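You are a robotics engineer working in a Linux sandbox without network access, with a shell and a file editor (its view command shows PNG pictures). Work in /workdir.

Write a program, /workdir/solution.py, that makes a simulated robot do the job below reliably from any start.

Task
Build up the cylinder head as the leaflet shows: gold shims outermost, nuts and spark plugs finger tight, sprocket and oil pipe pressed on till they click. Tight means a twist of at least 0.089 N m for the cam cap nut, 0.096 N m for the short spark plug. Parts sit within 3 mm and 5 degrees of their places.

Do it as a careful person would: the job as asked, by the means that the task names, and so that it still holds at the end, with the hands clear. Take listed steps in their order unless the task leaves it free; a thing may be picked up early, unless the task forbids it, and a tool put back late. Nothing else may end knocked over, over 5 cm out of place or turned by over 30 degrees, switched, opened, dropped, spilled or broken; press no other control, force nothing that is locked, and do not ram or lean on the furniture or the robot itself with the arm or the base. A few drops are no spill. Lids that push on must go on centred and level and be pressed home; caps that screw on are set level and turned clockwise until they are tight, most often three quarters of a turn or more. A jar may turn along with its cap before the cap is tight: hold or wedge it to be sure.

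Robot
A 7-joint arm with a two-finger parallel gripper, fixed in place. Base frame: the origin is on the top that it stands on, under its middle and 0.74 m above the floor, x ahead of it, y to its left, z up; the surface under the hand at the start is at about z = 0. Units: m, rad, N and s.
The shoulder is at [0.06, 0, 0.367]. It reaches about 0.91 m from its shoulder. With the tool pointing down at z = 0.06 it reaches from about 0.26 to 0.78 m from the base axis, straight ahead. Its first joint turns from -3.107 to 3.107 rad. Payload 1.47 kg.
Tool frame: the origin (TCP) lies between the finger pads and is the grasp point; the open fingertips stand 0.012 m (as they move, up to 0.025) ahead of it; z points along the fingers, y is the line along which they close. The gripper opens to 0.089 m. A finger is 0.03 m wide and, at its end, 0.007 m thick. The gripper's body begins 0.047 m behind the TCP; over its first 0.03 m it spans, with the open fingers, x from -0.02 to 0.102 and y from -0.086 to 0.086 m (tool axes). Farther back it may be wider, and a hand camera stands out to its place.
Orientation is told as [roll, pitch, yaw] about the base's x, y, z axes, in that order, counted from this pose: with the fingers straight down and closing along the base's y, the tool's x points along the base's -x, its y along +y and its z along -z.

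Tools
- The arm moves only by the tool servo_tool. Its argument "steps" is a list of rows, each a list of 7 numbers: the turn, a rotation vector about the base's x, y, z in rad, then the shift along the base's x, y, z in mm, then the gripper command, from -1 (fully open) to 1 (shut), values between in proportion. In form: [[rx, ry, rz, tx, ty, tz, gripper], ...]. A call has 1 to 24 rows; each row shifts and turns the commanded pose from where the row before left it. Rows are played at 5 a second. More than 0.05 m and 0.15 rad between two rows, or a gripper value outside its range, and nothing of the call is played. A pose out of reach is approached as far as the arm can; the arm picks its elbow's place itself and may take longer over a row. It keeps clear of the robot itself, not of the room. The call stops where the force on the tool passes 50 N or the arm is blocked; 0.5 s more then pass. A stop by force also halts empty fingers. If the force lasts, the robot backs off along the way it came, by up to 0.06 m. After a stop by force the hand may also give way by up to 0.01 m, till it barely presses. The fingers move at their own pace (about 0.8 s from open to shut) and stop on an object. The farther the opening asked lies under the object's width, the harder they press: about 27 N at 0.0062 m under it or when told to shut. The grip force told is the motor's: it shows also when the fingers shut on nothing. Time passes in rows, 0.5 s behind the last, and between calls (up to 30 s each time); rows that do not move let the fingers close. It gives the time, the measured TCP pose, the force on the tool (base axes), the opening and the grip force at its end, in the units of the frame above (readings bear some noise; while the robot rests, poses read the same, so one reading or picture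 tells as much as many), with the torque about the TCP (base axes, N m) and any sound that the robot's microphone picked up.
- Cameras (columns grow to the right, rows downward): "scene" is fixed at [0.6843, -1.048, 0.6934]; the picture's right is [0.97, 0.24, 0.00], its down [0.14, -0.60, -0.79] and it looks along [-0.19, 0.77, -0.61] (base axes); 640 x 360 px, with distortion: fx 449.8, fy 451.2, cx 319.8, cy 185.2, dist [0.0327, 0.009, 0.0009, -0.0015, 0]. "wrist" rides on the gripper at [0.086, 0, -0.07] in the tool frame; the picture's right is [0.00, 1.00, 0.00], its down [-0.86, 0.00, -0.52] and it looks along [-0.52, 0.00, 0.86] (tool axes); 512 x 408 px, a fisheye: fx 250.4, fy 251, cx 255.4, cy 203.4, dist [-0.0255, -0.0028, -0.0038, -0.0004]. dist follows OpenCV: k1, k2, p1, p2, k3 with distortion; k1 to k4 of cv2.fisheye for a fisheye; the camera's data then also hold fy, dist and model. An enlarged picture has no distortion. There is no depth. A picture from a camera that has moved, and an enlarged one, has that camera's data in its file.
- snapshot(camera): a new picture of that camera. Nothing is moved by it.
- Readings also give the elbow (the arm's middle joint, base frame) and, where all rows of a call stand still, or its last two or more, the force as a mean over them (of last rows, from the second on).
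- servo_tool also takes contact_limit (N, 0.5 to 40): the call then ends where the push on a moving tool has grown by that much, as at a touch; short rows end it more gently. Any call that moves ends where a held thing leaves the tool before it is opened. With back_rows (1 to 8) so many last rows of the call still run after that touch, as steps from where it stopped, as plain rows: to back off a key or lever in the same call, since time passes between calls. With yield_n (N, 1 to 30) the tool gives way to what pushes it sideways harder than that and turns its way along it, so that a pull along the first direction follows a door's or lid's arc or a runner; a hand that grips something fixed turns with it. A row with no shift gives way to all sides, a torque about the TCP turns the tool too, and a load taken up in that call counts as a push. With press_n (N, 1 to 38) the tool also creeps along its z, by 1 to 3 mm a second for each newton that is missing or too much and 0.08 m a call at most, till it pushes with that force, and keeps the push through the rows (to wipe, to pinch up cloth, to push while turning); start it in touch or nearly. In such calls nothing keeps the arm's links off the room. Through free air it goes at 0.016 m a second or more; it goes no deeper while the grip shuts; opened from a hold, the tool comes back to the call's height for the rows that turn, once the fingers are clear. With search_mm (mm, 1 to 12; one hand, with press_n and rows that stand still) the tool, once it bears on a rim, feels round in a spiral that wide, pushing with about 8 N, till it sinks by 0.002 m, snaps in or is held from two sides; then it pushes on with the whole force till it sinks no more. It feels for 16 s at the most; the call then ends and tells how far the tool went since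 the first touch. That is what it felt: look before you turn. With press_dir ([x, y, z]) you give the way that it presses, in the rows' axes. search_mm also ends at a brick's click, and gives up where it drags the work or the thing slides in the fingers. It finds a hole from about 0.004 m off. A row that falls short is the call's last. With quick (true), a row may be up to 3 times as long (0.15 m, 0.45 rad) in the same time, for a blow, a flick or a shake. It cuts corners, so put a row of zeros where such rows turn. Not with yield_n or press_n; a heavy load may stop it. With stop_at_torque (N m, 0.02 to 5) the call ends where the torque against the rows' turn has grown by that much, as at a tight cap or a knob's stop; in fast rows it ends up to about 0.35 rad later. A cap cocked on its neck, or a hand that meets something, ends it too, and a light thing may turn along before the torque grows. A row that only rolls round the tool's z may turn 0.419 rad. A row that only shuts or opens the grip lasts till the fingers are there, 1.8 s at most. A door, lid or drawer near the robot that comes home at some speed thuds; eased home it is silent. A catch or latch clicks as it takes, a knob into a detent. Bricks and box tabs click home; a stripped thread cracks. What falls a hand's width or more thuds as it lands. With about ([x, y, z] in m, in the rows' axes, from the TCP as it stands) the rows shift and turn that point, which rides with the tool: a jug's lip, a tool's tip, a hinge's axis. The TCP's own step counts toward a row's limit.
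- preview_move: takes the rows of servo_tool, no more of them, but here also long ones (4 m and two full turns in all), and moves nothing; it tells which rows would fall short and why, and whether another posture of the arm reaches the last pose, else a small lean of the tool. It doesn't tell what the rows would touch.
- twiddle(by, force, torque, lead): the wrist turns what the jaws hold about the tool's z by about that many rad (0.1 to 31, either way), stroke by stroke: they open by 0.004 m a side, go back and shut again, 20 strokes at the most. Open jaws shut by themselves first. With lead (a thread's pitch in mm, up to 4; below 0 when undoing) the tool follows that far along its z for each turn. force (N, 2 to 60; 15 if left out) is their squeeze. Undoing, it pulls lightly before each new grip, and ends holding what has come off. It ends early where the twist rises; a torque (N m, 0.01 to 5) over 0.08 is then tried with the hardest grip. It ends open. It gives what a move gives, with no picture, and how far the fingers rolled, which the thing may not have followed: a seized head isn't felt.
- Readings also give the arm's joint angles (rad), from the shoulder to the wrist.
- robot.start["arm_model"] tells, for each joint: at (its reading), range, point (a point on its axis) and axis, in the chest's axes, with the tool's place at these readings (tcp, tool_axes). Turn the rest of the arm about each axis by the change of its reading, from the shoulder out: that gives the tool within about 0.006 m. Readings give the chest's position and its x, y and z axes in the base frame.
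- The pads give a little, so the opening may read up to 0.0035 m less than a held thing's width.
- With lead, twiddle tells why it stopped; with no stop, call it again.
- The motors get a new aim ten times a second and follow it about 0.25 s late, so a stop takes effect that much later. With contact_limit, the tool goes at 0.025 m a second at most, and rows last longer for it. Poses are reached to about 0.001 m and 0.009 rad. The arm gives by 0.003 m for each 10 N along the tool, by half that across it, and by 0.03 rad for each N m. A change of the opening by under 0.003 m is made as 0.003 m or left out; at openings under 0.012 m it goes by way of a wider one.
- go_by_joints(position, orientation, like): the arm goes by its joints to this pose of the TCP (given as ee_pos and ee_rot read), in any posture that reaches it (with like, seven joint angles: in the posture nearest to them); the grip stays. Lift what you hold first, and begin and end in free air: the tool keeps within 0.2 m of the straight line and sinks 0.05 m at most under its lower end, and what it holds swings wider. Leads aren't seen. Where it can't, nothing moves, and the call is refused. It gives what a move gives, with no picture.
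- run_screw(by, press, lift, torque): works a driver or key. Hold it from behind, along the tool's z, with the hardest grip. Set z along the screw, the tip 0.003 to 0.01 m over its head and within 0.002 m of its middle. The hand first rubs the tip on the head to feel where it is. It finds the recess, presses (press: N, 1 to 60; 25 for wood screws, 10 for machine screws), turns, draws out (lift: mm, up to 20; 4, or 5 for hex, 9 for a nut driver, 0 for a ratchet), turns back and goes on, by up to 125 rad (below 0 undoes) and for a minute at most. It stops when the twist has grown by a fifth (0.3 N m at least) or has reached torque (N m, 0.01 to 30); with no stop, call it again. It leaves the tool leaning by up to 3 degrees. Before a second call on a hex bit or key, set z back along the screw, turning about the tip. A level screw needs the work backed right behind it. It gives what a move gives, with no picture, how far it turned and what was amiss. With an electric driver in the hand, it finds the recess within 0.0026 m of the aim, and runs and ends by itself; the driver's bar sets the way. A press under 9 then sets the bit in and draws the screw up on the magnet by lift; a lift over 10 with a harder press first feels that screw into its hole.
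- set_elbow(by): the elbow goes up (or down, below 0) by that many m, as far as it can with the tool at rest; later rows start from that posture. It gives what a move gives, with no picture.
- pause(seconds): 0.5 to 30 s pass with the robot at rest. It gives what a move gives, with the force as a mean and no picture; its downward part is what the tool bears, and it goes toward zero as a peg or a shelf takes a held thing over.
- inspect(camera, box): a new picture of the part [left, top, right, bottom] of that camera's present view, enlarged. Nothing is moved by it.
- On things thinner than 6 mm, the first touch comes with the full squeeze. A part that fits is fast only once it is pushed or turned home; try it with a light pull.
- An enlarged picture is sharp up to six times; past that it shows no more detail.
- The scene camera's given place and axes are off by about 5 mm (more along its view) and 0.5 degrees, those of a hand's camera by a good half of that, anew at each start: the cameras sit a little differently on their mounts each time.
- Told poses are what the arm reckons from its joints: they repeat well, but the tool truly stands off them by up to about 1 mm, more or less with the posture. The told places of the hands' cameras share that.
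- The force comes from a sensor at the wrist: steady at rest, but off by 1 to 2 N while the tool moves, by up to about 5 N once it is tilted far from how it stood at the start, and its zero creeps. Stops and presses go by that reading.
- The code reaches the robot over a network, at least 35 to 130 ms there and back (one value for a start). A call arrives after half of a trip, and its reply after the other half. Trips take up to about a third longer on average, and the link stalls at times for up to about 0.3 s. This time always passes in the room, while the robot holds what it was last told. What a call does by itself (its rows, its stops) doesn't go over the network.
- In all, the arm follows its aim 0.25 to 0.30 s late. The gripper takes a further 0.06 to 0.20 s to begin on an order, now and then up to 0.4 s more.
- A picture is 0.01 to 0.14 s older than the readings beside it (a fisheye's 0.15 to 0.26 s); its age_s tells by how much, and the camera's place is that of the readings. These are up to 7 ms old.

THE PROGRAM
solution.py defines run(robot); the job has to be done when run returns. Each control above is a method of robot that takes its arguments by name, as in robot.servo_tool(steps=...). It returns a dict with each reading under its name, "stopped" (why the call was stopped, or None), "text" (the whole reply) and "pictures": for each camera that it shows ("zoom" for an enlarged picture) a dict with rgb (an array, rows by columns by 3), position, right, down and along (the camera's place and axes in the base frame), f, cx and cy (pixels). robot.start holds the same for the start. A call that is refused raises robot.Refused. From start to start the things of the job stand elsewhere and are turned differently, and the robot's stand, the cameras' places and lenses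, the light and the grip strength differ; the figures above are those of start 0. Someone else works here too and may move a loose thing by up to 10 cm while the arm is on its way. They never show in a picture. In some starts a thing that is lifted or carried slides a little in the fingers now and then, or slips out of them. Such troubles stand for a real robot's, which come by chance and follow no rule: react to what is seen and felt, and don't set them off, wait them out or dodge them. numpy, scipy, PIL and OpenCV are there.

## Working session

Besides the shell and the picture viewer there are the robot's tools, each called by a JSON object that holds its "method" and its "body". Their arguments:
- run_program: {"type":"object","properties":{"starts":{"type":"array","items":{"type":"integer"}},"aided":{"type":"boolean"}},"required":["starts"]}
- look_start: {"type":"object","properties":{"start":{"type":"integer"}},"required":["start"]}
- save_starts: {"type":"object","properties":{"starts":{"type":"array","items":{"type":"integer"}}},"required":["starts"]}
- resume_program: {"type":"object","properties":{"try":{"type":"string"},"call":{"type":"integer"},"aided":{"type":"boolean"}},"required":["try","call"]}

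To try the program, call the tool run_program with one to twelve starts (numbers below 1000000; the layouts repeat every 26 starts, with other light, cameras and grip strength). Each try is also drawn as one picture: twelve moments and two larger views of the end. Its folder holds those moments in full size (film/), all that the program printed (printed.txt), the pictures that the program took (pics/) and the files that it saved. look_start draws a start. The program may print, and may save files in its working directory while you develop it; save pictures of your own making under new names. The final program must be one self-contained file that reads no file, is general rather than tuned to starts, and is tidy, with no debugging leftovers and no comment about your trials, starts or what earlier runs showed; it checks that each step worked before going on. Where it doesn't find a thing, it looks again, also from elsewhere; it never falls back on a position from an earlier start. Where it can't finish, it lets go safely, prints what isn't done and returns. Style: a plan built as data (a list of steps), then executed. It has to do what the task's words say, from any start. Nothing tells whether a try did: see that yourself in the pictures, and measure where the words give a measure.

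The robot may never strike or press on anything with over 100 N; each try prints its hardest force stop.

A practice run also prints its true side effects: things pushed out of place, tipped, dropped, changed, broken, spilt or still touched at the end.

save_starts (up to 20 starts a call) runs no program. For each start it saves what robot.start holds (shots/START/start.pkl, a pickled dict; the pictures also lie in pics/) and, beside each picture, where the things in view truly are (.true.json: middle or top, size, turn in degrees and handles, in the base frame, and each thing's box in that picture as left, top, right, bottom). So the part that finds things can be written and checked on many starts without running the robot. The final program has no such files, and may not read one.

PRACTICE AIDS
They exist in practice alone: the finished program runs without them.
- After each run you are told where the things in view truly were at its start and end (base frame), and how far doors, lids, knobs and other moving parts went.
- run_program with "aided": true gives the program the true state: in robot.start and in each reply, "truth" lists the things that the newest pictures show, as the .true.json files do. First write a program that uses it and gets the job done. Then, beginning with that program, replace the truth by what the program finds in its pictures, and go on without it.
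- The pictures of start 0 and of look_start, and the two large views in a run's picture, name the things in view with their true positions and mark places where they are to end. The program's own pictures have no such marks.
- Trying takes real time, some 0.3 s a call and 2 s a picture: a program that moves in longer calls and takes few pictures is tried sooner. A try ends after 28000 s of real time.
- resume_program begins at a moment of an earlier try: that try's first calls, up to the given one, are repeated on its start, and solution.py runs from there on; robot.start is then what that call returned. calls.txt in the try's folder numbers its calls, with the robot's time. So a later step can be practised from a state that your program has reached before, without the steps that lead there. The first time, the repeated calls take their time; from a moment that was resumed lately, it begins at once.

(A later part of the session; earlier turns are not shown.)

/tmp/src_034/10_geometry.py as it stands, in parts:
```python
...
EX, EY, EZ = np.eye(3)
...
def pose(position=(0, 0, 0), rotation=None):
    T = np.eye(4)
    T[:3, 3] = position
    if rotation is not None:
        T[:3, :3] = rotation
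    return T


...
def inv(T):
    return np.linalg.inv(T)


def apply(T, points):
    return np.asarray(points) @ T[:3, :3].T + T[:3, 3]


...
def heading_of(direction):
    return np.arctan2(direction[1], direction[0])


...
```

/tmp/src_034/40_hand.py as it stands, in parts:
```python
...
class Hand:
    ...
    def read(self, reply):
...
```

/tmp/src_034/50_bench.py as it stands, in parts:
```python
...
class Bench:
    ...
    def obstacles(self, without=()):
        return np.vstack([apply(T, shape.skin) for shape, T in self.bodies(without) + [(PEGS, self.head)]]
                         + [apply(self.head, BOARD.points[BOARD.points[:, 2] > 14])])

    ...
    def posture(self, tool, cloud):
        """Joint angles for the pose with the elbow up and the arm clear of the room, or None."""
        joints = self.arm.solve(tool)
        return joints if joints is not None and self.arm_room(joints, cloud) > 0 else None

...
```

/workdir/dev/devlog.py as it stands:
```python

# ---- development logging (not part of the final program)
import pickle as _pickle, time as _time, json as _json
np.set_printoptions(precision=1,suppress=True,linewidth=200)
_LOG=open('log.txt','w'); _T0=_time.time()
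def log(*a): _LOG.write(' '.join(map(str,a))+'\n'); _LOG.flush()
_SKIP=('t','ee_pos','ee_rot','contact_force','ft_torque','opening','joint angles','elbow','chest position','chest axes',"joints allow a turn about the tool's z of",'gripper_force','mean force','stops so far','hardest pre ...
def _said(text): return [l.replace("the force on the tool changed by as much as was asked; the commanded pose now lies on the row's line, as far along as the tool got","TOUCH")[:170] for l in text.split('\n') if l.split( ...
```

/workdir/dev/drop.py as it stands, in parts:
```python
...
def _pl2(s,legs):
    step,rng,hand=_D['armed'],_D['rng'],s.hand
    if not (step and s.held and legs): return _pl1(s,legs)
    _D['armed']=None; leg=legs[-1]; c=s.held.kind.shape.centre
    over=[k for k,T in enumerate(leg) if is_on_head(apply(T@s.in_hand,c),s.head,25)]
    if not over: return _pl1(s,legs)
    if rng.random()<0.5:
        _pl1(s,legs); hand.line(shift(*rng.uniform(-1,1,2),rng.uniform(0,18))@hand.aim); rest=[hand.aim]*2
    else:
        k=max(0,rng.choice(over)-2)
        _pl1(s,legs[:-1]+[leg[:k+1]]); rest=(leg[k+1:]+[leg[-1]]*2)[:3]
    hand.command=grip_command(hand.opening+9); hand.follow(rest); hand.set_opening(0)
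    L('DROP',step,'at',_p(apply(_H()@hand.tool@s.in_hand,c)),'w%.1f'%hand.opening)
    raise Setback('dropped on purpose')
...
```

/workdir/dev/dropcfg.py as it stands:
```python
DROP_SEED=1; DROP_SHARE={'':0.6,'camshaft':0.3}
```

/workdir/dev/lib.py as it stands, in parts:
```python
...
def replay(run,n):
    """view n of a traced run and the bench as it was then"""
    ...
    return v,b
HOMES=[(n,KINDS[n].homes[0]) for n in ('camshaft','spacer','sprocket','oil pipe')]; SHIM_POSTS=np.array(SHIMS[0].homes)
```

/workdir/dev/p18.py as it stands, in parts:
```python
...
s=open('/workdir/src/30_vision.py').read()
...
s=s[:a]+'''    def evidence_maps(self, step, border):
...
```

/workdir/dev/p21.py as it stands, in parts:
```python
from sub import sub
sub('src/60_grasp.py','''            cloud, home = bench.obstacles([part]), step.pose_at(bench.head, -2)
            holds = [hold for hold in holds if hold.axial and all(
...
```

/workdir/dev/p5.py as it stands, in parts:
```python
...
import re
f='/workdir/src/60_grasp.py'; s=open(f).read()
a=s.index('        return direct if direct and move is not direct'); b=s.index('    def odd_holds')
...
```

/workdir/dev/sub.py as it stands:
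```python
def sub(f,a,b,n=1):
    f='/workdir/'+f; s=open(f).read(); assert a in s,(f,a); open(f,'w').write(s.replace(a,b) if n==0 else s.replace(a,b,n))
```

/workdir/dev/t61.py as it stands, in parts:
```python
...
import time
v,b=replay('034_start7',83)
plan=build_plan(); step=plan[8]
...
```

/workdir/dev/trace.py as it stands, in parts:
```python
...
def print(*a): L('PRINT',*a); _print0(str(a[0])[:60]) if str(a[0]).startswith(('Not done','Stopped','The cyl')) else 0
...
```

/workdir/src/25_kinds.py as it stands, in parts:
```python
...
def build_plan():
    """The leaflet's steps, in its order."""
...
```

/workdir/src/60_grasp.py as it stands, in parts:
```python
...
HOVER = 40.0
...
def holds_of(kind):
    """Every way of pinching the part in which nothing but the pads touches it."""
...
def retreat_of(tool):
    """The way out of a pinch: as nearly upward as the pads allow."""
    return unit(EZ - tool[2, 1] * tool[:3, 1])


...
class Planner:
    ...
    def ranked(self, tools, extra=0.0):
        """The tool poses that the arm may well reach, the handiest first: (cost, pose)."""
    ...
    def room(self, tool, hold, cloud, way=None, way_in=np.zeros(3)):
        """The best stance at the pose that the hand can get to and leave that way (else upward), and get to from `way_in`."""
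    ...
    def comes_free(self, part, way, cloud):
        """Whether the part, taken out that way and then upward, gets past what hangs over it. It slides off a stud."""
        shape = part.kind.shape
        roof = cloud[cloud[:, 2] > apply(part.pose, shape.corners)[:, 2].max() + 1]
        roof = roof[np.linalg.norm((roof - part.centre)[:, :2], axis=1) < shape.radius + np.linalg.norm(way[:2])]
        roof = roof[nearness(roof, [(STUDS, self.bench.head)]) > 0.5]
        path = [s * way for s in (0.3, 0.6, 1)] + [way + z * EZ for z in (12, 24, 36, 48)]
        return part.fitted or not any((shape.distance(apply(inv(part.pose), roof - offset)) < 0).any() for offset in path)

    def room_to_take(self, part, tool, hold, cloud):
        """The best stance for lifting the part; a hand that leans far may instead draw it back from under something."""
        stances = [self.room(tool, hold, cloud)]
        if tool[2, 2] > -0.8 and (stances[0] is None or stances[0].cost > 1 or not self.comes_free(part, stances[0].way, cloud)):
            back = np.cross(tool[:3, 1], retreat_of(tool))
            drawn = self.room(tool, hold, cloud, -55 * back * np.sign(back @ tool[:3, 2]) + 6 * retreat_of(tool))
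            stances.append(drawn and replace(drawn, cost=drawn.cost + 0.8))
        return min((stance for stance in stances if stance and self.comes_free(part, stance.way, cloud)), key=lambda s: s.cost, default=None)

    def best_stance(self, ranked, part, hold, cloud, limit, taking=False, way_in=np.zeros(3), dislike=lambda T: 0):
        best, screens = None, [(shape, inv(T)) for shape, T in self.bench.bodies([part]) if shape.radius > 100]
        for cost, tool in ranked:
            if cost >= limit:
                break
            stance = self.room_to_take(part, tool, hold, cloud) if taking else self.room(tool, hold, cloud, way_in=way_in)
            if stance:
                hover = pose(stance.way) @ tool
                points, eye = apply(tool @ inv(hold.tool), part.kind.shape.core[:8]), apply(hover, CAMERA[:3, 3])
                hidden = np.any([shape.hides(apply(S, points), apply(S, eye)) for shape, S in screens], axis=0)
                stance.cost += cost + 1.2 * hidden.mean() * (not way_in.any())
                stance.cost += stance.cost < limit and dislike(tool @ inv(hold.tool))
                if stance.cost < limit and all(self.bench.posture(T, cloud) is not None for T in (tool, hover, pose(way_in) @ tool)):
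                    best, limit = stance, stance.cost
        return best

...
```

```bash
cd /workdir/dev; sed -n '/^def hand_boxes/,/^class /p' ../src/40_hand.py | head -40; cat > t62.py <<'E'
from lib import *
import time
v,b=replay('034_start7',83)
plan=build_plan(); step=plan[8]
part=[p for p in b.parts if p.kind.name=='camshaft'][0]
pl=Planner(b); cloud=b.obstacles([part])
print(b.head[:3,3],heading_of(b.head[:,0]),part.centre)
def lean(T): return '%d/%d'%(np.degrees(np.arctan2(T[2,0],-T[2,2])),np.degrees(np.arcsin(T[2,1].clip(-1,1))))
for h in holds_of(part.kind):
    T=part.pose@h.tool
    if T[2,2]>-.7: continue
    r=pl.ranked(T[None]); s=pl.room(T,h,cloud); 
    print(lean(T),apply(inv(b.head),T[:3,3]).round(0),r and '%.1f'%r[0][0],s and (s.cost,pl.comes_free(part,s.way,cloud),b.posture(T,cloud) is not None))
E
python3 t62.py
```

```text
def hand_boxes(narrow, wide):
    """Boxes (low corner, high corner) around the hand while its opening lies between the two."""
    tip, back, a, b = finger_reach(narrow), finger_reach(wide) - 43, narrow / 2, wide / 2
    fingers = [((-15, a, back), (15, b + 7, tip)), ((-11, a, back), (11, b + 12.5, tip - 6)),
               ((-14, a, -50), (14, b + 22, tip - 41)), ((-14, a, -90), (14, min(b + 45, 78), tip - 50))]
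    mirrored = [((lo[0], -hi[1], lo[2]), (hi[0], -lo[1], hi[2])) for lo, hi in fingers]
    body = [((-22, -54, -62), (22, 54, -47)), ((-30, -54, -85), (30, 54, -60)), ((-38, -54, -150), (38, 54, -80)),
            ((66, -22, -108), (106, 22, -52)), ((30, -10, -125), (80, 10, -78)), ((-62, -25, -125), (-30, 25, -70)),
            ((-45, -45, -295), (45, 45, -150))]
    return np.array(fingers + mirrored + body, float)


@lru_cache
def fingers_shape(opening):
    boxes = hand_boxes(opening, opening)[:10] + [[-0.7], [0.7]]
    return Shape([box(*b.T) for b in boxes], spacing=50)


class Kinematics:
[370.81 357.89   0.  ] 3.138547117041668 [357.59 267.89  28.84]
0/0 [-5. 85. 50.] 0.0 None
0/0 [-5. 85. 47.] 0.0 None
0/14 [-4. 79. 49.] 0.4 None
0/14 [-4. 80. 46.] 0.4 None
0/29 [-2. 75. 47.] 1.4 None
0/29 [-3. 76. 44.] 1.4 None
0/44 [-1. 70. 44.] [] None
0/44 [-2. 72. 41.] [] None
0/45 [-9. 99. 44.] [] None
0/45 [-9. 97. 41.] [] None
0/30 [-8. 95. 47.] 2.5 None
0/30 [-8. 93. 44.] 2.5 None
0/15 [-7. 90. 49.] 1.2 (0.25, False, True)
0/15 [-7. 89. 46.] 1.1 (0.25, False, True)
0/0 [-5. 85. 50.] 0.5 None
0/0 [-5. 85. 47.] 0.5 None
0/-14 [-4. 79. 49.] 0.6 None
0/-14 [-4. 80. 46.] 0.6 None
0/-29 [-2. 75. 47.] 1.6 None
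0/-29 [-3. 76. 44.] 1.6 None
0/-44 [-1. 70. 44.] [] None
0/-44 [-2. 72. 41.] [] None
0/-45 [-9. 99. 44.] [] None
0/-45 [-9. 97. 41.] [] None
0/-30 [-8. 95. 47.] 1.4 None
0/-30 [-8. 93. 44.] 1.4 None
0/-15 [-7. 90. 49.] 0.3 (0.25, False, True)
0/-15 [-7. 89. 46.] 0.3 (0.25, False, True)
```

```bash
cd /workdir/dev; cat > p22.py <<'E'
from sub import sub
s=open('/workdir/src/60_grasp.py').read()
a=s[s.index('    def room_to_take'):s.index('    def best_stance')]
sub('src/60_grasp.py',a,'''    def room_to_take(self, part, tool, hold, cloud):
        """The best stance for lifting the part. A banked hand may instead lift it straight up, one that leans far draw it back."""
        best, up, back = None, retreat_of(tool), np.cross(tool[:3, 1], retreat_of(tool))
        for way, dislike, is_open in ((HOVER * up, 0, True), (HOVER * EZ, 0.3, 0.1 < abs(tool[2, 1]) < 0.3),
                                      (6 * up - 55 * back * np.sign(back @ tool[:3, 2]), 0.8, tool[2, 2] > -0.8)):
            stance = is_open and (best is None or best.cost > 1) and self.room(tool, hold, cloud, way)
            if stance and self.comes_free(part, way, cloud) and (best is None or stance.cost + dislike < best.cost):
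                best = replace(stance, cost=stance.cost + dislike)
        return best

''')
sub('src/60_grasp.py','roof - offset)) < 0).any()','roof - offset)) < -1.5).any()')
E
python3 p22.py; python3 t61.py | head -14; cat mksub.py subset.py quick.py; cat ../build.sh
```

```text
156
-180 ('c5.3', '0/-15', 25.4, '0/-15', 27.4, '180') 1s
-150 None 0s
-120 ('c2.3', '0/-15', 25.4, '0/15', 27.4, '-90') 0s
-90 ('c1.6', '0/-15', 25.4, '0/0', 27.4, '-75') 0s
-60 ('c1.2', '0/-15', 25.4, '0/0', 27.4, '-45') 0s
-30 ('c1.0', '0/-15', 25.4, '0/0', 27.4, '-15') 0s
0 ('c1.0', '0/-15', 25.4, '0/0', 27.4, '15') 0s
30 ('c1.2', '0/-15', 25.4, '0/0', 27.4, '45') 0s
60 ('c1.6', '0/-15', 25.4, '0/0', 27.4, '75') 0s
90 ('c2.3', '0/-15', 25.4, '0/-15', 27.4, '90') 0s
120 None 0s
150 None 0s
home ('c0.0', '0/0', 27.4, '0/0', 27.4, '-0') 0s
# mksub.py 18:cap0,nut0,nut1 4:... -> dev/subset.py ; indices into the plan
import sys,pickle
T={}
for a in sys.argv[1:]:
    s,ix=a.split(':'); st=pickle.load(open(f'/workdir/shots/{s}/start.pkl','rb'))
    T[tuple(round(x,2) for x in st['ee_pos'])]=[k for r in ix.split(',') for k in (range(int(r.split('-')[0]),int(r.split('-')[-1])+1))]
open('/workdir/dev/subset.py','w').write('''
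_SUB=%r
_bp0=build_plan; _run1=run
def run(robot):
    global build_plan
    k=min(_SUB,key=lambda p:np.linalg.norm(np.array(p)-robot.start['ee_pos'])); ix=_SUB[k] if np.linalg.norm(np.array(k)-robot.start['ee_pos'])<0.012 else range(20)
    build_plan=lambda:[_bp0()[i] for i in ix]
    _run1(robot)
'''%T); print(T)

_SUB={(0.31, -0.4, 0.31): [9, 11, 12], (0.44, 0.3, 0.29): [8, 9, 10, 15, 16, 17, 18, 19], (0.45, -0.09, 0.36): [8, 9, 10, 15, 16, 17, 18, 19], (0.42, 0.19, 0.36): [8, 9, 10, 15, 16, 17, 18, 19]}
_bp0=build_plan; _run1=run
def run(robot):
    global build_plan
    k=min(_SUB,key=lambda p:np.linalg.norm(np.array(p)-robot.start['ee_pos'])); ix=_SUB[k] if np.linalg.norm(np.array(k)-robot.start['ee_pos'])<0.012 else range(20)
    build_plan=lambda:[_bp0()[i] for i in ix]
    _run1(robot)
QUICK=True
#!/bin/sh
# build.sh            -> the final program;  build.sh a.py b.py -> library + those files (development)
if [ $# -eq 0 ]; then cat src/*.py > solution.py; else cat src/*.py "$@" > solution.py; fi
python3 -m py_compile solution.py && wc -l solution.py
```

```bash
cd /workdir/dev; sed -i 's/s.head,25)\]/s.head,DROP_MARGIN)]/; s/if rng.random()<0.5:$/if rng.random()<DROP_AT_END:/' drop.py; echo "DROP_SEED=1; DROP_SHARE={'':0.0,'camshaft':1}; DROP_MARGIN=200; DROP_AT_END=0.12" > dropcfg.py
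cat > only.py <<'E'

_bp0=build_plan
def build_plan(): return [_bp0()[i] for i in ONLY]
E
echo "ONLY=[8]" > onlycfg.py; cd ..; ./build.sh dev/devlog.py dev/quick.py dev/trace.py dev/dropcfg.py dev/drop.py dev/onlycfg.py dev/only.py
```

```text
2487 solution.py
```

{"method": "run_program", "body": {"starts": [0,1,3,4,7,13,16,19], "aided": true}}

```text
start 0: the program ran to its end; ended at 548 s after 200 calls; force stops 0; side effects: none; picture: runs/035_start0/film.png
truly, at the start (base frame, m): bucket tappet middle [0.363, -0.364, 0.027], turned 53.0 degrees; gold valve shim middle [0.485, -0.575, 0.025], turned 90.0 degrees; bucket tappet middle [0.399, -0.431, 0.027], turned -159.0 degrees; blue valve shim middle [0.485, -0.528, 0.025], turned 90.0 degrees; bucket tappet middle [0.6, -0.578, 0.012], turned -180.0 degrees; blue valve shim middle [0.485, -0.434, 0.025], turned 90.0 degrees; bucket tappet middle [0.599, -0.196, 0.012], turned -115.0 degrees; gold valve shim middle [0.485, -0.481, 0.025], turned 90.0 degrees; twin camshaft middle [0.327, -0.251, 0.075], turned -109.0 degrees; cam bearing cap middle [0.32, -0.576, 0.025], turned 58.0 degrees; cam bearing cap middle [0.444, -0.474, 0.025], turned -1.0 degrees; thrust spacer middle [0.455, -0.045, 0.035], turned -180.0 degrees; cam cap nut middle [0.403, -0.584, 0.022], turned 7.0 degrees; cam cap nut middle [0.448, -0.53, 0.022], turned 177.0 degrees; cam cap nut middle [0.36, -0.309, 0.022], turned -101.0 degrees; cam cap nut middle [0.523, -0.399, 0.022], turned -141.0 degrees
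truly, at the end (base frame, m): bucket tappet middle [0.363, -0.364, 0.027], turned 53.0 degrees; gold valve shim middle [0.485, -0.575, 0.025], turned 90.0 degrees; bucket tappet middle [0.399, -0.431, 0.027], turned -159.0 degrees; blue valve shim middle [0.485, -0.528, 0.025], turned 90.0 degrees; bucket tappet middle [0.6, -0.578, 0.012], turned -180.0 degrees; blue valve shim middle [0.485, -0.434, 0.025], turned 90.0 degrees; bucket tappet middle [0.599, -0.196, 0.012], turned -115.0 degrees; gold valve shim middle [0.485, -0.481, 0.025], turned 90.0 degrees; twin camshaft middle [0.322, -0.262, 0.079], turned -4.0 degrees; cam bearing cap middle [0.32, -0.576, 0.025], turned 58.0 degrees; cam bearing cap middle [0.444, -0.474, 0.025], turned -1.0 degrees; thrust spacer middle [0.455, -0.045, 0.035], turned 0.0 degrees; cam cap nut middle [0.403, -0.584, 0.022], turned 7.0 degrees; cam cap nut middle [0.448, -0.53, 0.022], turned 177.0 degrees; cam cap nut middle [0.36, -0.309, 0.022], turned -101.0 degrees; cam cap nut middle [0.523, -0.399, 0.022], turned -141.0 degrees
Not done: camshaft at (0, 0)

start 1: the program ran to its end; ended at 498 s after 179 calls; force stops 0; side effects: none; picture: runs/035_start1/film.png
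truly, at the start (base frame, m): bucket tappet middle [0.395, -0.503, 0.027], turned -99.0 degrees; gold valve shim middle [0.485, -0.575, 0.025], turned 90.0 degrees; bucket tappet middle [0.369, -0.332, 0.027], turned 49.0 degrees; blue valve shim middle [0.485, -0.528, 0.025], turned 90.0 degrees; bucket tappet middle [0.299, -0.379, 0.027], turned -2.0 degrees; blue valve shim middle [0.485, -0.434, 0.025], turned 90.0 degrees; bucket tappet middle [0.583, -0.269, 0.027], turned 125.0 degrees; gold valve shim middle [0.485, -0.481, 0.025], turned 90.0 degrees; twin camshaft middle [0.327, -0.251, 0.075], turned -79.0 degrees; cam bearing cap middle [0.44, -0.428, 0.025], turned -4.0 degrees; cam bearing cap middle [0.313, -0.45, 0.025], turned 8.0 degrees; thrust spacer middle [0.455, -0.045, 0.035], turned -180.0 degrees; cam cap nut middle [0.399, -0.621, 0.007], turned -153.0 degrees; cam cap nut middle [0.438, -0.604, 0.022], turned -146.0 degrees; cam cap nut middle [0.365, -0.402, 0.022], turned 87.0 degrees; cam cap nut middle [0.593, -0.15, 0.007], turned 89.0 degrees
truly, at the end (base frame, m): bucket tappet middle [0.395, -0.503, 0.027], turned -99.0 degrees; gold valve shim middle [0.485, -0.575, 0.025], turned 90.0 degrees; bucket tappet middle [0.369, -0.332, 0.027], turned 49.0 degrees; blue valve shim middle [0.485, -0.528, 0.025], turned 90.0 degrees; bucket tappet middle [0.299, -0.379, 0.027], turned -2.0 degrees; blue valve shim middle [0.485, -0.434, 0.025], turned 90.0 degrees; bucket tappet middle [0.583, -0.269, 0.027], turned 125.0 degrees; gold valve shim middle [0.485, -0.481, 0.025], turned 90.0 degrees; twin camshaft middle [0.328, -0.259, 0.077], turned -179.0 degrees; cam bearing cap middle [0.44, -0.428, 0.025], turned -4.0 degrees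; cam bearing cap middle [0.313, -0.45, 0.025], turned 8.0 degrees; thrust spacer middle [0.455, -0.045, 0.035], turned 0.0 degrees; cam cap nut middle [0.399, -0.621, 0.007], turned -153.0 degrees; cam cap nut middle [0.438, -0.604, 0.022], turned -146.0 degrees; cam cap nut middle [0.365, -0.402, 0.022], turned 87.0 degrees; cam cap nut middle [0.593, -0.15, 0.007], turned 89.0 degrees
Not done: camshaft at (0, 0)

start 3: the program ran to its end; ended at 216 s after 93 calls; force stops 0; side effects: none; picture: runs/035_start3/film.png
truly, at the start (base frame, m): bucket tappet middle [0.357, -0.443, 0.027], turned 150.0 degrees; gold valve shim middle [0.485, -0.575, 0.025], turned 90.0 degrees; bucket tappet middle [0.347, -0.636, 0.013], turned 180.0 degrees; blue valve shim middle [0.485, -0.528, 0.025], turned 90.0 degrees; bucket tappet middle [0.605, -0.289, 0.012], turned -154.0 degrees; blue valve shim middle [0.485, -0.434, 0.025], turned 90.0 degrees; bucket tappet middle [0.364, -0.325, 0.027], turned 75.0 degrees; gold valve shim middle [0.485, -0.481, 0.025], turned 90.0 degrees; twin camshaft middle [0.327, -0.251, 0.075], turned -77.0 degrees; cam bearing cap middle [0.605, -0.533, 0.017], turned 38.0 degrees; cam bearing cap middle [0.6, -0.397, 0.02], turned -111.0 degrees; thrust spacer middle [0.455, -0.045, 0.035], turned -180.0 degrees; cam cap nut middle [0.388, -0.602, 0.022], turned 44.0 degrees; cam cap nut middle [0.404, -0.546, 0.022], turned 57.0 degrees; cam cap nut middle [0.572, -0.224, 0.022], turned 95.0 degrees; cam cap nut middle [0.291, -0.12, 0.022], turned -38.0 degrees
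truly, at the end (base frame, m): bucket tappet middle [0.357, -0.443, 0.027], turned 150.0 degrees; gold valve shim middle [0.485, -0.575, 0.025], turned 90.0 degrees; bucket tappet middle [0.347, -0.636, 0.013], turned 180.0 degrees; blue valve shim middle [0.485, -0.528, 0.025], turned 90.0 degrees; bucket tappet middle [0.605, -0.289, 0.012], turned -154.0 degrees; blue valve shim middle [0.485, -0.434, 0.025], turned 90.0 degrees; bucket tappet middle [0.36, -0.327, 0.027], turned 67.0 degrees; gold valve shim middle [0.485, -0.481, 0.025], turned 90.0 degrees; twin camshaft middle [0.459, -0.251, 0.103], turned -180.0 degrees; cam bearing cap middle [0.605, -0.533, 0.017], turned 38.0 degrees; cam bearing cap middle [0.6, -0.397, 0.02], turned -111.0 degrees; thrust spacer middle [0.455, -0.045, 0.035], turned 0.0 degrees; cam cap nut middle [0.388, -0.602, 0.022], turned 44.0 degrees; cam cap nut middle [0.404, -0.546, 0.022], turned 57.0 degrees; cam cap nut middle [0.572, -0.224, 0.022], turned 95.0 degrees; cam cap nut middle [0.291, -0.12, 0.022], turned -38.0 degrees
The cylinder head is built up.

start 4: the program ran to its end; ended at 225 s after 90 calls; force stops 0; side effects: none; picture: runs/035_start4/film.png
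truly, at the start (base frame, m): bucket tappet middle [0.651, 0.262, 0.012], turned 166.0 degrees; gold valve shim middle [0.535, 0.025, 0.025], turned 90.0 degrees; bucket tappet middle [0.352, 0.223, 0.027], turned -157.0 degrees; blue valve shim middle [0.535, 0.072, 0.025], turned 90.0 degrees; bucket tappet middle [0.417, 0.361, 0.027], turned -21.0 degrees; blue valve shim middle [0.535, 0.166, 0.025], turned 90.0 degrees; bucket tappet middle [0.413, 0.248, 0.027], turned -91.0 degrees; gold valve shim middle [0.535, 0.119, 0.025], turned 90.0 degrees; twin camshaft middle [0.377, 0.349, 0.075], turned -124.0 degrees; cam bearing cap middle [0.33, 0.004, 0.02], turned -123.0 degrees; cam bearing cap middle [0.395, 0.157, 0.025], turned -4.0 degrees; thrust spacer middle [0.505, 0.555, 0.035], turned -180.0 degrees; cam cap nut middle [0.504, 0.067, 0.022], turned 168.0 degrees; cam cap nut middle [0.475, 0.072, 0.022], turned 90.0 degrees; cam cap nut middle [0.354, 0.142, 0.022], turned 24.0 degrees; cam cap nut middle [0.351, 0.11, 0.022], turned -85.0 degrees
truly, at the end (base frame, m): bucket tappet middle [0.651, 0.262, 0.012], turned 166.0 degrees; gold valve shim middle [0.535, 0.025, 0.025], turned 90.0 degrees; bucket tappet middle [0.352, 0.223, 0.027], turned -157.0 degrees; blue valve shim middle [0.535, 0.072, 0.025], turned 90.0 degrees; bucket tappet middle [0.417, 0.361, 0.027], turned -21.0 degrees; blue valve shim middle [0.535, 0.166, 0.025], turned 90.0 degrees; bucket tappet middle [0.413, 0.248, 0.027], turned -91.0 degrees; gold valve shim middle [0.535, 0.119, 0.025], turned 90.0 degrees; twin camshaft middle [0.508, 0.349, 0.103], turned 0.0 degrees; cam bearing cap middle [0.33, 0.004, 0.02], turned -123.0 degrees; cam bearing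 cap middle [0.395, 0.157, 0.025], turned -4.0 degrees; thrust spacer middle [0.505, 0.555, 0.035], turned 0.0 degrees; cam cap nut middle [0.504, 0.067, 0.022], turned 168.0 degrees; cam cap nut middle [0.475, 0.072, 0.022], turned 90.0 degrees; cam cap nut middle [0.354, 0.142, 0.022], turned 24.0 degrees; cam cap nut middle [0.351, 0.11, 0.022], turned -85.0 degrees
The cylinder head is built up.

start 7: the program ran to its end; ended at 91 s after 51 calls; force stops 0; side effects: none; picture: runs/035_start7/film.png
truly, at the start (base frame, m): bucket tappet middle [0.486, 0.278, 0.027], turned -92.0 degrees; gold valve shim middle [0.675, 0.385, 0.025], turned 180.0 degrees; bucket tappet middle [0.405, 0.271, 0.027], turned -92.0 degrees; blue valve shim middle [0.628, 0.385, 0.025], turned 180.0 degrees; bucket tappet middle [0.643, 0.457, 0.027], turned 143.0 degrees; blue valve shim middle [0.534, 0.385, 0.025], turned 180.0 degrees; bucket tappet middle [0.321, 0.274, 0.027], turned -140.0 degrees; gold valve shim middle [0.581, 0.385, 0.025], turned 180.0 degrees; twin camshaft middle [0.352, 0.227, 0.075], turned -3.0 degrees; cam bearing cap middle [0.663, 0.208, 0.025], turned 86.0 degrees; cam bearing cap middle [0.603, 0.244, 0.025], turned 91.0 degrees; thrust spacer middle [0.145, 0.355, 0.035], turned -90.0 degrees; cam cap nut middle [0.722, 0.265, 0.007], turned 103.0 degrees; cam cap nut middle [0.731, 0.3, 0.007], turned -35.0 degrees; cam cap nut middle [0.52, 0.461, 0.022], turned -20.0 degrees; cam cap nut middle [0.237, 0.175, 0.007], turned -56.0 degrees
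truly, at the end (base frame, m): bucket tappet middle [0.486, 0.278, 0.027], turned -92.0 degrees; gold valve shim middle [0.675, 0.385, 0.025], turned 180.0 degrees; bucket tappet middle [0.405, 0.271, 0.027], turned -92.0 degrees; blue valve shim middle [0.628, 0.385, 0.025], turned 180.0 degrees; bucket tappet middle [0.643, 0.457, 0.027], turned 143.0 degrees; blue valve shim middle [0.534, 0.385, 0.025], turned 180.0 degrees; bucket tappet middle [0.321, 0.274, 0.027], turned -140.0 degrees; gold valve shim middle [0.581, 0.385, 0.025], turned 180.0 degrees; twin camshaft middle [0.351, 0.358, 0.103], turned 90.0 degrees; cam bearing cap middle [0.663, 0.208, 0.025], turned 86.0 degrees; cam bearing cap middle [0.603, 0.244, 0.025], turned 91.0 degrees; thrust spacer middle [0.145, 0.355, 0.035], turned 90.0 degrees; cam cap nut middle [0.722, 0.265, 0.007], turned 103.0 degrees; cam cap nut middle [0.731, 0.3, 0.007], turned -35.0 degrees; cam cap nut middle [0.52, 0.461, 0.022], turned -20.0 degrees; cam cap nut middle [0.237, 0.175, 0.007], turned -56.0 degrees
The cylinder head is built up.

start 13: the program ran to its end; ended at 219 s after 90 calls; force stops 0; side effects: none; picture: runs/035_start13/film.png
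truly, at the start (base frame, m): bucket tappet middle [0.558, -0.609, 0.013], turned -94.0 degrees; gold valve shim middle [0.435, -0.625, 0.025], turned 90.0 degrees; bucket tappet middle [0.553, -0.355, 0.012], turned 44.0 degrees; blue valve shim middle [0.435, -0.578, 0.025], turned 90.0 degrees; bucket tappet middle [0.562, -0.25, 0.013], turned -90.0 degrees; blue valve shim middle [0.435, -0.484, 0.025], turned 90.0 degrees; bucket tappet middle [0.324, -0.416, 0.027], turned -36.0 degrees; gold valve shim middle [0.435, -0.531, 0.025], turned 90.0 degrees; twin camshaft middle [0.277, -0.301, 0.075], turned -59.0 degrees; cam bearing cap middle [0.552, -0.541, 0.009], turned 102.0 degrees; cam bearing cap middle [0.252, -0.512, 0.025], turned 172.0 degrees; thrust spacer middle [0.405, -0.095, 0.035], turned -180.0 degrees; cam cap nut middle [0.375, -0.625, 0.022], turned 90.0 degrees; cam cap nut middle [0.388, -0.676, 0.007], turned 54.0 degrees; cam cap nut middle [0.398, -0.511, 0.022], turned 99.0 degrees; cam cap nut middle [0.532, -0.479, 0.022], turned 103.0 degrees
truly, at the end (base frame, m): bucket tappet middle [0.558, -0.609, 0.013], turned -94.0 degrees; gold valve shim middle [0.435, -0.625, 0.025], turned 90.0 degrees; bucket tappet middle [0.553, -0.355, 0.012], turned 44.0 degrees; blue valve shim middle [0.435, -0.578, 0.025], turned 90.0 degrees; bucket tappet middle [0.562, -0.25, 0.013], turned -90.0 degrees; blue valve shim middle [0.435, -0.484, 0.025], turned 90.0 degrees; bucket tappet middle [0.324, -0.416, 0.027], turned -36.0 degrees; gold valve shim middle [0.435, -0.531, 0.025], turned 90.0 degrees; twin camshaft middle [0.408, -0.301, 0.103], turned -180.0 degrees; cam bearing cap middle [0.552, -0.541, 0.009], turned 102.0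 degrees; cam bearing cap middle [0.252, -0.512, 0.025], turned 172.0 degrees; thrust spacer middle [0.405, -0.095, 0.035], turned 0.0 degrees; cam cap nut middle [0.375, -0.625, 0.022], turned 90.0 degrees; cam cap nut middle [0.388, -0.676, 0.007], turned 54.0 degrees; cam cap nut middle [0.398, -0.511, 0.022], turned 99.0 degrees; cam cap nut middle [0.532, -0.479, 0.022], turned 103.0 degrees
The cylinder head is built up.

start 16: the program ran to its end; ended at 313 s after 123 calls; force stops 0; side effects: none; picture: runs/035_start16/film.png
truly, at the start (base frame, m): bucket tappet middle [0.447, 0.122, 0.027], turned 180.0 degrees; gold valve shim middle [0.385, 0.075, 0.025], turned 90.0 degrees; bucket tappet middle [0.195, 0.062, 0.027], turned -64.0 degrees; blue valve shim middle [0.385, 0.122, 0.025], turned 90.0 degrees; bucket tappet middle [0.513, 0.37, 0.013], turned 91.0 degrees; blue valve shim middle [0.385, 0.216, 0.025], turned 90.0 degrees; bucket tappet middle [0.328, 0.199, 0.027], turned -16.0 degrees; gold valve shim middle [0.385, 0.169, 0.025], turned 90.0 degrees; twin camshaft middle [0.227, 0.399, 0.075], turned -179.0 degrees; cam bearing cap middle [0.254, 0.21, 0.025], turned 77.0 degrees; cam bearing cap middle [0.25, 0.491, 0.025], turned 0.0 degrees; thrust spacer middle [0.355, 0.605, 0.035], turned -180.0 degrees; cam cap nut middle [0.279, 0.105, 0.022], turned -163.0 degrees; cam cap nut middle [0.261, 0.072, 0.022], turned 57.0 degrees; cam cap nut middle [0.472, 0.287, 0.022], turned 142.0 degrees; cam cap nut middle [0.279, 0.307, 0.022], turned -99.0 degrees
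truly, at the end (base frame, m): bucket tappet middle [0.447, 0.122, 0.027], turned 180.0 degrees; gold valve shim middle [0.385, 0.075, 0.025], turned 90.0 degrees; bucket tappet middle [0.195, 0.062, 0.027], turned -64.0 degrees; blue valve shim middle [0.385, 0.122, 0.025], turned 90.0 degrees; bucket tappet middle [0.513, 0.37, 0.013], turned 91.0 degrees; blue valve shim middle [0.385, 0.216, 0.025], turned 90.0 degrees; bucket tappet middle [0.328, 0.199, 0.027], turned -16.0 degrees; gold valve shim middle [0.385, 0.169, 0.025], turned 90.0 degrees; twin camshaft middle [0.358, 0.399, 0.103], turned 0.0 degrees; cam bearing cap middle [0.254, 0.21, 0.025], turned 77.0 degrees; cam bearing cap middle [0.25, 0.491, 0.025], turned 0.0 degrees; thrust spacer middle [0.355, 0.605, 0.035], turned 0.0 degrees; cam cap nut middle [0.279, 0.105, 0.022], turned -163.0 degrees; cam cap nut middle [0.261, 0.072, 0.022], turned 57.0 degrees; cam cap nut middle [0.472, 0.287, 0.022], turned 142.0 degrees; cam cap nut middle [0.279, 0.307, 0.022], turned -99.0 degrees
The cylinder head is built up.

start 19: the program ran to its end; ended at 246 s after 98 calls; force stops 0; side effects: none; picture: runs/035_start19/film.png
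truly, at the start (base frame, m): bucket tappet middle [0.317, 0.25, 0.027], turned -110.0 degrees; gold valve shim middle [0.435, 0.075, 0.025], turned 90.0 degrees; bucket tappet middle [0.528, 0.28, 0.027], turned 141.0 degrees; blue valve shim middle [0.435, 0.122, 0.025], turned 90.0 degrees; bucket tappet middle [0.555, 0.211, 0.012], turned -60.0 degrees; blue valve shim middle [0.435, 0.216, 0.025], turned 90.0 degrees; bucket tappet middle [0.257, 0.233, 0.027], turned 134.0 degrees; gold valve shim middle [0.435, 0.169, 0.025], turned 90.0 degrees; twin camshaft middle [0.277, 0.399, 0.075], turned -73.0 degrees; cam bearing cap middle [0.216, 0.049, 0.019], turned -79.0 degrees; cam bearing cap middle [0.325, 0.166, 0.025], turned -103.0 degrees; thrust spacer middle [0.405, 0.605, 0.035], turned -180.0 degrees; cam cap nut middle [0.324, 0.09, 0.022], turned -91.0 degrees; cam cap nut middle [0.374, 0.041, 0.022], turned 71.0 degrees; cam cap nut middle [0.518, 0.431, 0.022], turned 146.0 degrees; cam cap nut middle [0.534, 0.32, 0.022], turned -108.0 degrees
truly, at the end (base frame, m): bucket tappet middle [0.317, 0.25, 0.027], turned -110.0 degrees; gold valve shim middle [0.435, 0.075, 0.025], turned 90.0 degrees; bucket tappet middle [0.528, 0.28, 0.027], turned 141.0 degrees; blue valve shim middle [0.435, 0.122, 0.025], turned 90.0 degrees; bucket tappet middle [0.555, 0.211, 0.012], turned -60.0 degrees; blue valve shim middle [0.435, 0.216, 0.025], turned 90.0 degrees; bucket tappet middle [0.257, 0.233, 0.027], turned 134.0 degrees; gold valve shim middle [0.435, 0.169, 0.025], turned 90.0 degrees; twin camshaft middle [0.407, 0.399, 0.103], turned 0.0 degrees; cam bearing cap middle [0.216, 0.049, 0.019], turned -79.0 degrees; cam bearing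 cap middle [0.325, 0.166, 0.025], turned -103.0 degrees; thrust spacer middle [0.405, 0.605, 0.035], turned 0.0 degrees; cam cap nut middle [0.324, 0.09, 0.022], turned -91.0 degrees; cam cap nut middle [0.374, 0.041, 0.022], turned 71.0 degrees; cam cap nut middle [0.518, 0.431, 0.022], turned 146.0 degrees; cam cap nut middle [0.534, 0.32, 0.022], turned -108.0 degrees
The cylinder head is built up.
```

```bash
cd /workdir; for s in 0 1 3 4 7 13 16 19; do echo "== $s"; awk '$1>45' runs/035_start$s/log.txt | grep -v "verify\|route\|unw\|^ *[0-9.]* stock" | sed 's/the commanded pose is now the measured one//' | cut -c1-190 | grep "DROP\|SEARCH\|PRINT\|PLAN\|examine\|gauge\|FAIL\|push\|grip" | head -14; done
```

```text
== 0
  76.4   grip w17.5 0.58 dhand(0.3,-0.3,-0.0) (0.0,0.2,-0.1)  TRUE-est(1.1,0.6,-0.3) t90
  81.9 DROP camshaft at (0, 0) at (19.5,43.6,164.7) w0.0
  81.9 PRINT camshaft at (0, 0): dropped on purpose
  96.5 SEARCH camshaft False (19.5,43.6,164.7)z0.00 pics 19 -0.11/0.16(-55.3,-19.7,77.8) -0.11/0.18(-58.1,13.4,74.9) -0.12/0.18(-53.3,-0.8,79.3)  TRUE-est(-10.0,92.5,-85.7) t96 668s
 213.3 examine camshaft False (27.0,290.9,13.9)z0.00 moved (0.0,0.0,0.0) ev 0 -11 -2 -4 -9 -10 es 0/0.00 1/0.44 1/0.46 -16/0.25 -4/0.35 -25/0.21  TRUE-est(-17.4,-154.8,65.1) t96
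 239.6 examine camshaft False (19.0,131.6,75.1)z0.00 moved (0.0,0.0,0.0) ev -446 -169 -234 -237 -276 -239 es -417/0.16 -260/0.22 -251/0.23 -248/0.23 -255/0.21 -272/0.21  TRUE-est(-9.4,4.4,3.
 306.6 examine camshaft False (27.0,273.4,42.8)z0.30 moved (0.0,0.0,0.0) ev -42 1 5 -15 1 -14 es -162/0.15 -13/0.29 -18/0.30 -65/0.21 -35/0.24 -58/0.20  TRUE-est(-17.5,-137.4,36.2) t96
 340.3 examine camshaft False (19.0,131.6,75.1)z0.00 moved (0.0,0.0,0.0) ev -440 -191 -192 -246 -227 -197 es -412/0.16 -274/0.22 -227/0.24 -255/0.22 -247/0.22 -234/0.24  TRUE-est(-9.4,4.4,3.
 357.9 SEARCH camshaft False (-0.1,0.0,19.0)z1.00 pics 57 -0.11/0.17(-57.6,-17.1,76.3) -0.12/0.16(-58.4,-4.9,82.5) -0.13/0.17(-59.9,-4.1,81.3)  TRUE-est(9.7,136.0,60.0) t96 192s
 451.6 examine camshaft False (19.0,131.6,75.1)z0.00 moved (0.0,0.0,0.0) ev -429 -238 -241 -194 -206 -227 es -405/0.17 -275/0.21 -223/0.25 -254/0.23 -244/0.23 -266/0.21  TRUE-est(-9.4,4.4,3.
 513.3 examine camshaft False (19.4,318.8,27.7)z0.15 moved (0.0,0.0,0.0) ev 0 -0 -2 -4 -2 -2 es 0/0.00 -6/0.32 -67/0.17 -2/0.34 -23/0.16 -57/0.16  TRUE-est(-9.8,-182.7,51.3) t96
 540.2 examine camshaft False (19.0,131.6,75.1)z0.00 moved (0.0,0.0,0.0) ev -429 -208 -187 -191 -201 -351 es -381/0.18 -258/0.23 -228/0.24 -250/0.24 -222/0.24 -275/0.20  TRUE-est(-9.4,4.4,3.
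 540.2 FAILED camshaft at (0, 0) no camshaft was found
 547.5 PRINT Not done: camshaft at (0, 0)
== 1
  77.8   grip w17.6 0.71 dhand(-0.6,0.3,0.0) (-0.0,-0.2,-0.1)  TRUE-est(0.4,-0.1,0.1) t90
  83.4 DROP camshaft at (0, 0) at (19.8,44.3,165.3) w0.0
  83.4 PRINT camshaft at (0, 0): dropped on purpose
  98.5 SEARCH camshaft False (19.8,44.3,165.3)z-0.00 pics 19 -0.11/0.19(-52.2,16.8,74.9) -0.12/0.16(-59.3,-6.3,78.4) -0.13/0.19(-51.6,16.6,76.6)  TRUE-est(-8.0,86.4,-88.3) t93 666s
 212.9 examine camshaft False (-336.0,337.2,39.1)z-0.30 moved (0.0,0.0,0.0) ev -205 -132 -148 -159 -140 -135 es -550/0.07 -498/0.10 -565/0.08 -546/0.08 -581/0.07 -476/0.12  TRUE-est(347.8,-2
 237.2 examine camshaft False (19.0,131.6,75.1)z0.00 moved (0.0,0.0,0.0) ev -107 -94 -114 -138 -147 -180 es -326/0.21 -172/0.27 -192/0.26 -240/0.24 -221/0.24 -243/0.23  TRUE-est(-7.1,-0.9,1.
 308.3 examine camshaft False (-218.9,293.6,27.8)z0.13 moved (0.0,0.0,0.0) ev -329 -132 -119 -139 -126 -107 es -283/0.11 -247/0.08 -296/0.12 -257/0.06 -332/0.09 -279/0.07  TRUE-est(230.8,-16
 331.0 examine camshaft False (19.0,131.6,75.1)z0.00 moved (0.0,0.0,0.0) ev -127 -231 -83 -134 -186 -55 es -314/0.22 -232/0.23 -198/0.26 -221/0.26 -233/0.24 -173/0.28  TRUE-est(-7.1,-0.9,1.9
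 351.5 SEARCH camshaft False (-0.1,-0.0,19.0)z1.00 pics 57 -0.13/0.20(-50.8,54.5,92.8) -0.13/0.18(-51.8,17.4,76.7) -0.13/0.15(-51.8,48.5,94.5)  TRUE-est(12.0,130.7,58.0) t93 237s
 442.2 examine camshaft None (-348.2,345.3,26.0)z-0.15 moved (0.0,0.0,0.0) ev  es   TRUE-est(360.0,-214.6,51.0) t93
 442.2 PRINT camshaft at (0, 0): no free way
 451.9 examine camshaft None (-348.2,345.3,26.0)z-0.15 moved (0.0,0.0,0.0) ev  es   TRUE-est(360.0,-214.6,51.0) t93
 451.9 PRINT camshaft at (0, 0): no free way
 461.8 examine camshaft None (-348.2,345.3,26.0)z-0.15 moved (0.0,0.0,0.0) ev  es   TRUE-est(360.0,-214.6,51.0) t93
== 3
  75.2   grip w17.5 0.67 dhand(-0.5,-0.3,0.1) (-0.0,0.1,0.1)  TRUE-est(-1.0,0.5,0.1) t90
  81.7 DROP camshaft at (0, 0) at (19.1,1.2,164.9) w0.0
  81.7 PRINT camshaft at (0, 0): dropped on purpose
 113.4 SEARCH camshaft False (19.0,0.0,114.1)z0.00 pics 19 -0.16/0.16(-34.6,42.7,105.8) -0.16/0.17(-55.9,55.0,74.2) -0.17/0.16(-27.9,51.6,82.5)  TRUE-est(-3.2,77.6,-85.1) t90 658s
 152.2   gauge views 0 best 0.51 head 0.90/0.84/0.87/0.86/0.86/0.81/0.87 LOST
 152.2 PRINT camshaft at (0, 0): it is not on its seat
 177.3 examine camshaft True (17.2,78.8,26.5)z-0.01 moved (0.3,0.2,0.2) ev 193 103 1 -91 98 -41 es 208/0.52 200/0.52 -153/0.31 -241/0.25 128/0.48 -167/0.30  TRUE-est(-1.3,-1.2,2.5) t90
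 177.3 PLAN camshaft at (0, 0) (17.2,78.8,26.5)z-0.01 seat c1.9 w17 0/-13 o25 > 0/-15 o27 at (0.0,5.4,124.0) 1s
 201.0   grip w16.8 0.48 dhand(0.2,0.1,-0.1) (0.1,0.1,0.3)  TRUE-est(-2.2,0.5,2.3) t90
 210.6   push True gap -1.1 aside 0.6 F (-1.0,-2.2,-4.8)
 212.6   gauge views 1 best 0.61 head 0.84 gap 0.1 aside 0.1  TRUE-est(-1.0,-1.3,-0.2) t90
 216.0 PRINT The cylinder head is built up.
== 4
  78.9   grip w17.5 0.63 dhand(0.1,0.3,0.0) (0.0,-0.3,0.2)  TRUE-est(-2.3,-0.2,-0.0) t90
  84.0 DROP camshaft at (0, 0) at (19.3,43.9,164.8) w0.0
  84.0 PRINT camshaft at (0, 0): dropped on purpose
  98.0 SEARCH camshaft False (19.3,43.9,164.8)z-0.00 pics 19 -0.13/0.16(34.6,54.4,73.5) -0.13/0.17(36.4,54.6,76.0) -0.14/0.12(-54.4,-8.7,78.1)  TRUE-est(-2.5,86.5,-89.8) t90 667s
 172.2 examine camshaft False (21.7,140.8,43.9)z0.25 moved (0.0,0.0,0.0) ev -290 -185 -300 -247 -314 -320 es -285/0.21 -241/0.24 -254/0.22 -316/0.18 -287/0.21 -303/0.16  TRUE-est(-4.9,-10.4,
 187.0 examine camshaft True (17.0,130.8,74.7)z0.01 moved (0.8,-2.0,-0.4) ev 311 -97 -355 -262 -210 -223 es 520/0.70 -190/0.28 -252/0.24 -253/0.23 -334/0.20 -279/0.22  TRUE-est(-0.2,-0.3,0.3
 187.0 PLAN camshaft at (0, 0) (17.0,130.8,74.7)z0.01 seat c0.4 w17 0/0 o27 > 0/0 o27 at (0.0,0.0,121.7) 0s
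 211.2   grip w17.5 0.71 dhand(-0.4,-0.0,0.0) (-0.0,0.1,0.3)  TRUE-est(0.6,-0.4,0.3) t90
 219.9   push True gap -0.3 aside 0.8 F (-0.3,-0.0,-3.1)
 222.1   gauge views 1 best 0.67 head 0.82 gap 0.1 aside 0.3  TRUE-est(-0.9,-0.6,-0.2) t90
 225.0 PRINT The cylinder head is built up.
== 7
  78.9   grip w17.6 0.53 dhand(-0.5,-0.1,0.0) (0.0,-0.1,0.1)  TRUE-est(0.6,0.0,-0.0) t90
  85.7 DROP camshaft at (0, 0) at (18.0,-0.9,129.0) w0.0
  85.7 PRINT camshaft at (0, 0): dropped on purpose
  88.0   gauge views 1 best 0.48 head 0.76 gap -0.7 aside 0.2  TRUE-est(0.5,-0.0,0.6) t90
  90.5 PRINT The cylinder head is built up.
== 13
  77.6   grip w17.5 0.72 dhand(0.1,-0.2,0.0) (-0.0,-0.0,0.2)  TRUE-est(-0.9,-0.0,-0.1) t90
  84.4 DROP camshaft at (0, 0) at (19.7,44.3,165.2) w0.0
  84.4 PRINT camshaft at (0, 0): dropped on purpose
  99.3 SEARCH camshaft False (19.7,44.3,165.2)z-0.00 pics 19 -0.12/0.18(51.0,-11.5,77.5) -0.13/0.15(48.2,3.4,79.1) -0.14/0.16(52.2,-0.2,90.8)  TRUE-est(-3.1,86.7,-90.2) t90 664s
 167.0 examine camshaft False (12.0,138.1,54.5)z-0.29 moved (0.0,0.0,0.0) ev -116 -75 -108 -102 -182 -214 es -212/0.26 -238/0.23 -197/0.26 -204/0.27 -211/0.26 -178/0.27  TRUE-est(4.7,-7.1,20
 181.7 examine camshaft True (17.2,131.3,74.7)z-0.00 moved (0.3,-1.8,-0.4) ev 407 -254 -110 -205 -162 -148 es 479/0.68 -220/0.24 -215/0.26 -247/0.23 -203/0.26 -181/0.28  TRUE-est(-0.6,-0.3,0
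 181.7 PLAN camshaft at (0, 0) (17.2,131.3,74.7)z-0.00 seat c0.5 w17 0/0 o27 > 0/0 o27 at (0.0,0.0,121.7) 0s
 203.2   grip w17.5 0.64 dhand(-0.2,-0.1,0.0) (-0.0,-0.2,0.1)  TRUE-est(-0.4,-0.4,0.3) t90
 213.7   push True gap -0.3 aside 0.7 F (-0.6,-0.1,-2.8)
 216.5   gauge views 1 best 0.59 head 0.76 gap -0.7 aside 0.2  TRUE-est(-0.2,-0.1,0.6) t90
 219.3 PRINT The cylinder head is built up.
== 16
  80.4   grip w17.7 0.55 dhand(0.2,-0.3,0.1) (-0.0,-0.4,-0.1)  TRUE-est(-0.2,-0.1,0.1) t90
  86.0 DROP camshaft at (0, 0) at (18.7,43.3,165.9) w0.0
  86.0 PRINT camshaft at (0, 0): dropped on purpose
 104.5 SEARCH camshaft False (18.7,43.3,165.9)z-0.00 pics 19 -0.13/0.14(-56.9,-17.6,77.3) -0.13/0.16(-57.7,-2.2,76.4) -0.15/0.15(49.3,11.8,77.4)  TRUE-est(0.3,88.0,-90.9) t90 632s
 224.8 examine camshaft True (-16.6,319.8,13.8)z0.00 moved (-3.8,-0.8,-0.1) ev 0 0 0 0 0 0 es 0/0.00 2/0.66 0/0.00 0/0.00 0/0.00 0/0.00  TRUE-est(35.5,-188.5,61.2) t90
 224.8 PLAN camshaft at (0, 0) (-16.6,319.8,13.8)z0.00 NONE 16s
 224.8 PRINT camshaft at (0, 0): there is no way to take the camshaft
 248.1 examine camshaft False (-16.6,319.8,13.8)z0.00 moved (0.0,0.0,0.0) ev 0 0 0 0 0 0 es 1/0.52 0/0.00 0/0.00 0/0.00 0/0.00 0/0.00  TRUE-est(35.5,-188.5,61.2) t90
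 273.1 examine camshaft True (19.4,130.6,74.7)z0.01 moved (1.0,0.4,-0.4) ev 292 -167 -186 -271 -316 -265 es 401/0.63 -255/0.22 -366/0.19 -321/0.18 -301/0.19 -234/0.24  TRUE-est(-0.5,0.7,0.3)
 273.1 PLAN camshaft at (0, 0) (19.4,130.6,74.7)z0.01 seat c0.8 w17 0/0 o27 > 0/0 o27 at (0.0,0.0,121.7) 0s
 295.6   grip w17.2 0.60 dhand(0.1,-0.3,0.0) (0.0,0.1,0.2)  TRUE-est(0.2,0.5,0.3) t90
 307.0   push True gap -0.2 aside 1.1 F (0.2,-0.2,-4.7)
 309.4   gauge views 1 best 0.50 head 0.73 gap -0.1 aside 0.4  TRUE-est(-0.5,0.4,0.0) t90
 312.5 PRINT The cylinder head is built up.
== 19
  76.3   grip w17.6 0.58 dhand(-0.2,0.2,0.1) (0.0,0.1,0.2)  TRUE-est(0.9,-0.1,0.1) t90
  81.2 DROP camshaft at (0, 0) at (18.9,44.0,164.6) w0.0
  81.2 PRINT camshaft at (0, 0): dropped on purpose
  98.8 SEARCH camshaft False (18.9,44.0,164.6)z0.00 pics 19 -0.13/0.17(-56.3,-12.0,78.3) -0.13/0.14(-58.9,-15.4,79.7) -0.15/0.15(-59.5,-17.7,98.5)  TRUE-est(-0.3,87.1,-90.6) t90 633s
 174.5 examine camshaft False (-62.7,145.1,39.2)z-0.32 moved (0.0,0.0,0.0) ev -285 -214 -298 -246 -302 -360 es -330/0.18 -409/0.14 -319/0.19 -310/0.19 -279/0.20 -368/0.16  TRUE-est(81.3,-13.
 211.1 examine camshaft True (18.9,131.0,74.5)z0.01 moved (0.6,-0.1,-0.6) ev 199 -181 -306 -226 -309 -283 es 309/0.58 -242/0.24 -243/0.23 -296/0.23 -290/0.23 -322/0.18  TRUE-est(-0.2,0.2,-0.
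 211.1 PLAN camshaft at (0, 0) (18.9,131.0,74.5)z0.01 seat c3.2 w17 0/29 o27 > 0/-14 o27 at (0.0,-4.7,121.1) 0s
 229.7   grip w17.3 0.62 dhand(-0.5,0.8,0.5) (0.0,0.1,0.0)  TRUE-est(0.5,1.7,-0.3) t90
 240.6   push True gap -1.0 aside 0.8 F (-0.5,-0.7,-3.8)
 242.8   gauge views 1 best 0.53 head 0.72 gap -1.2 aside 0.3  TRUE-est(-0.3,-0.1,1.1) t90
 245.6 PRINT The cylinder head is built up.
```

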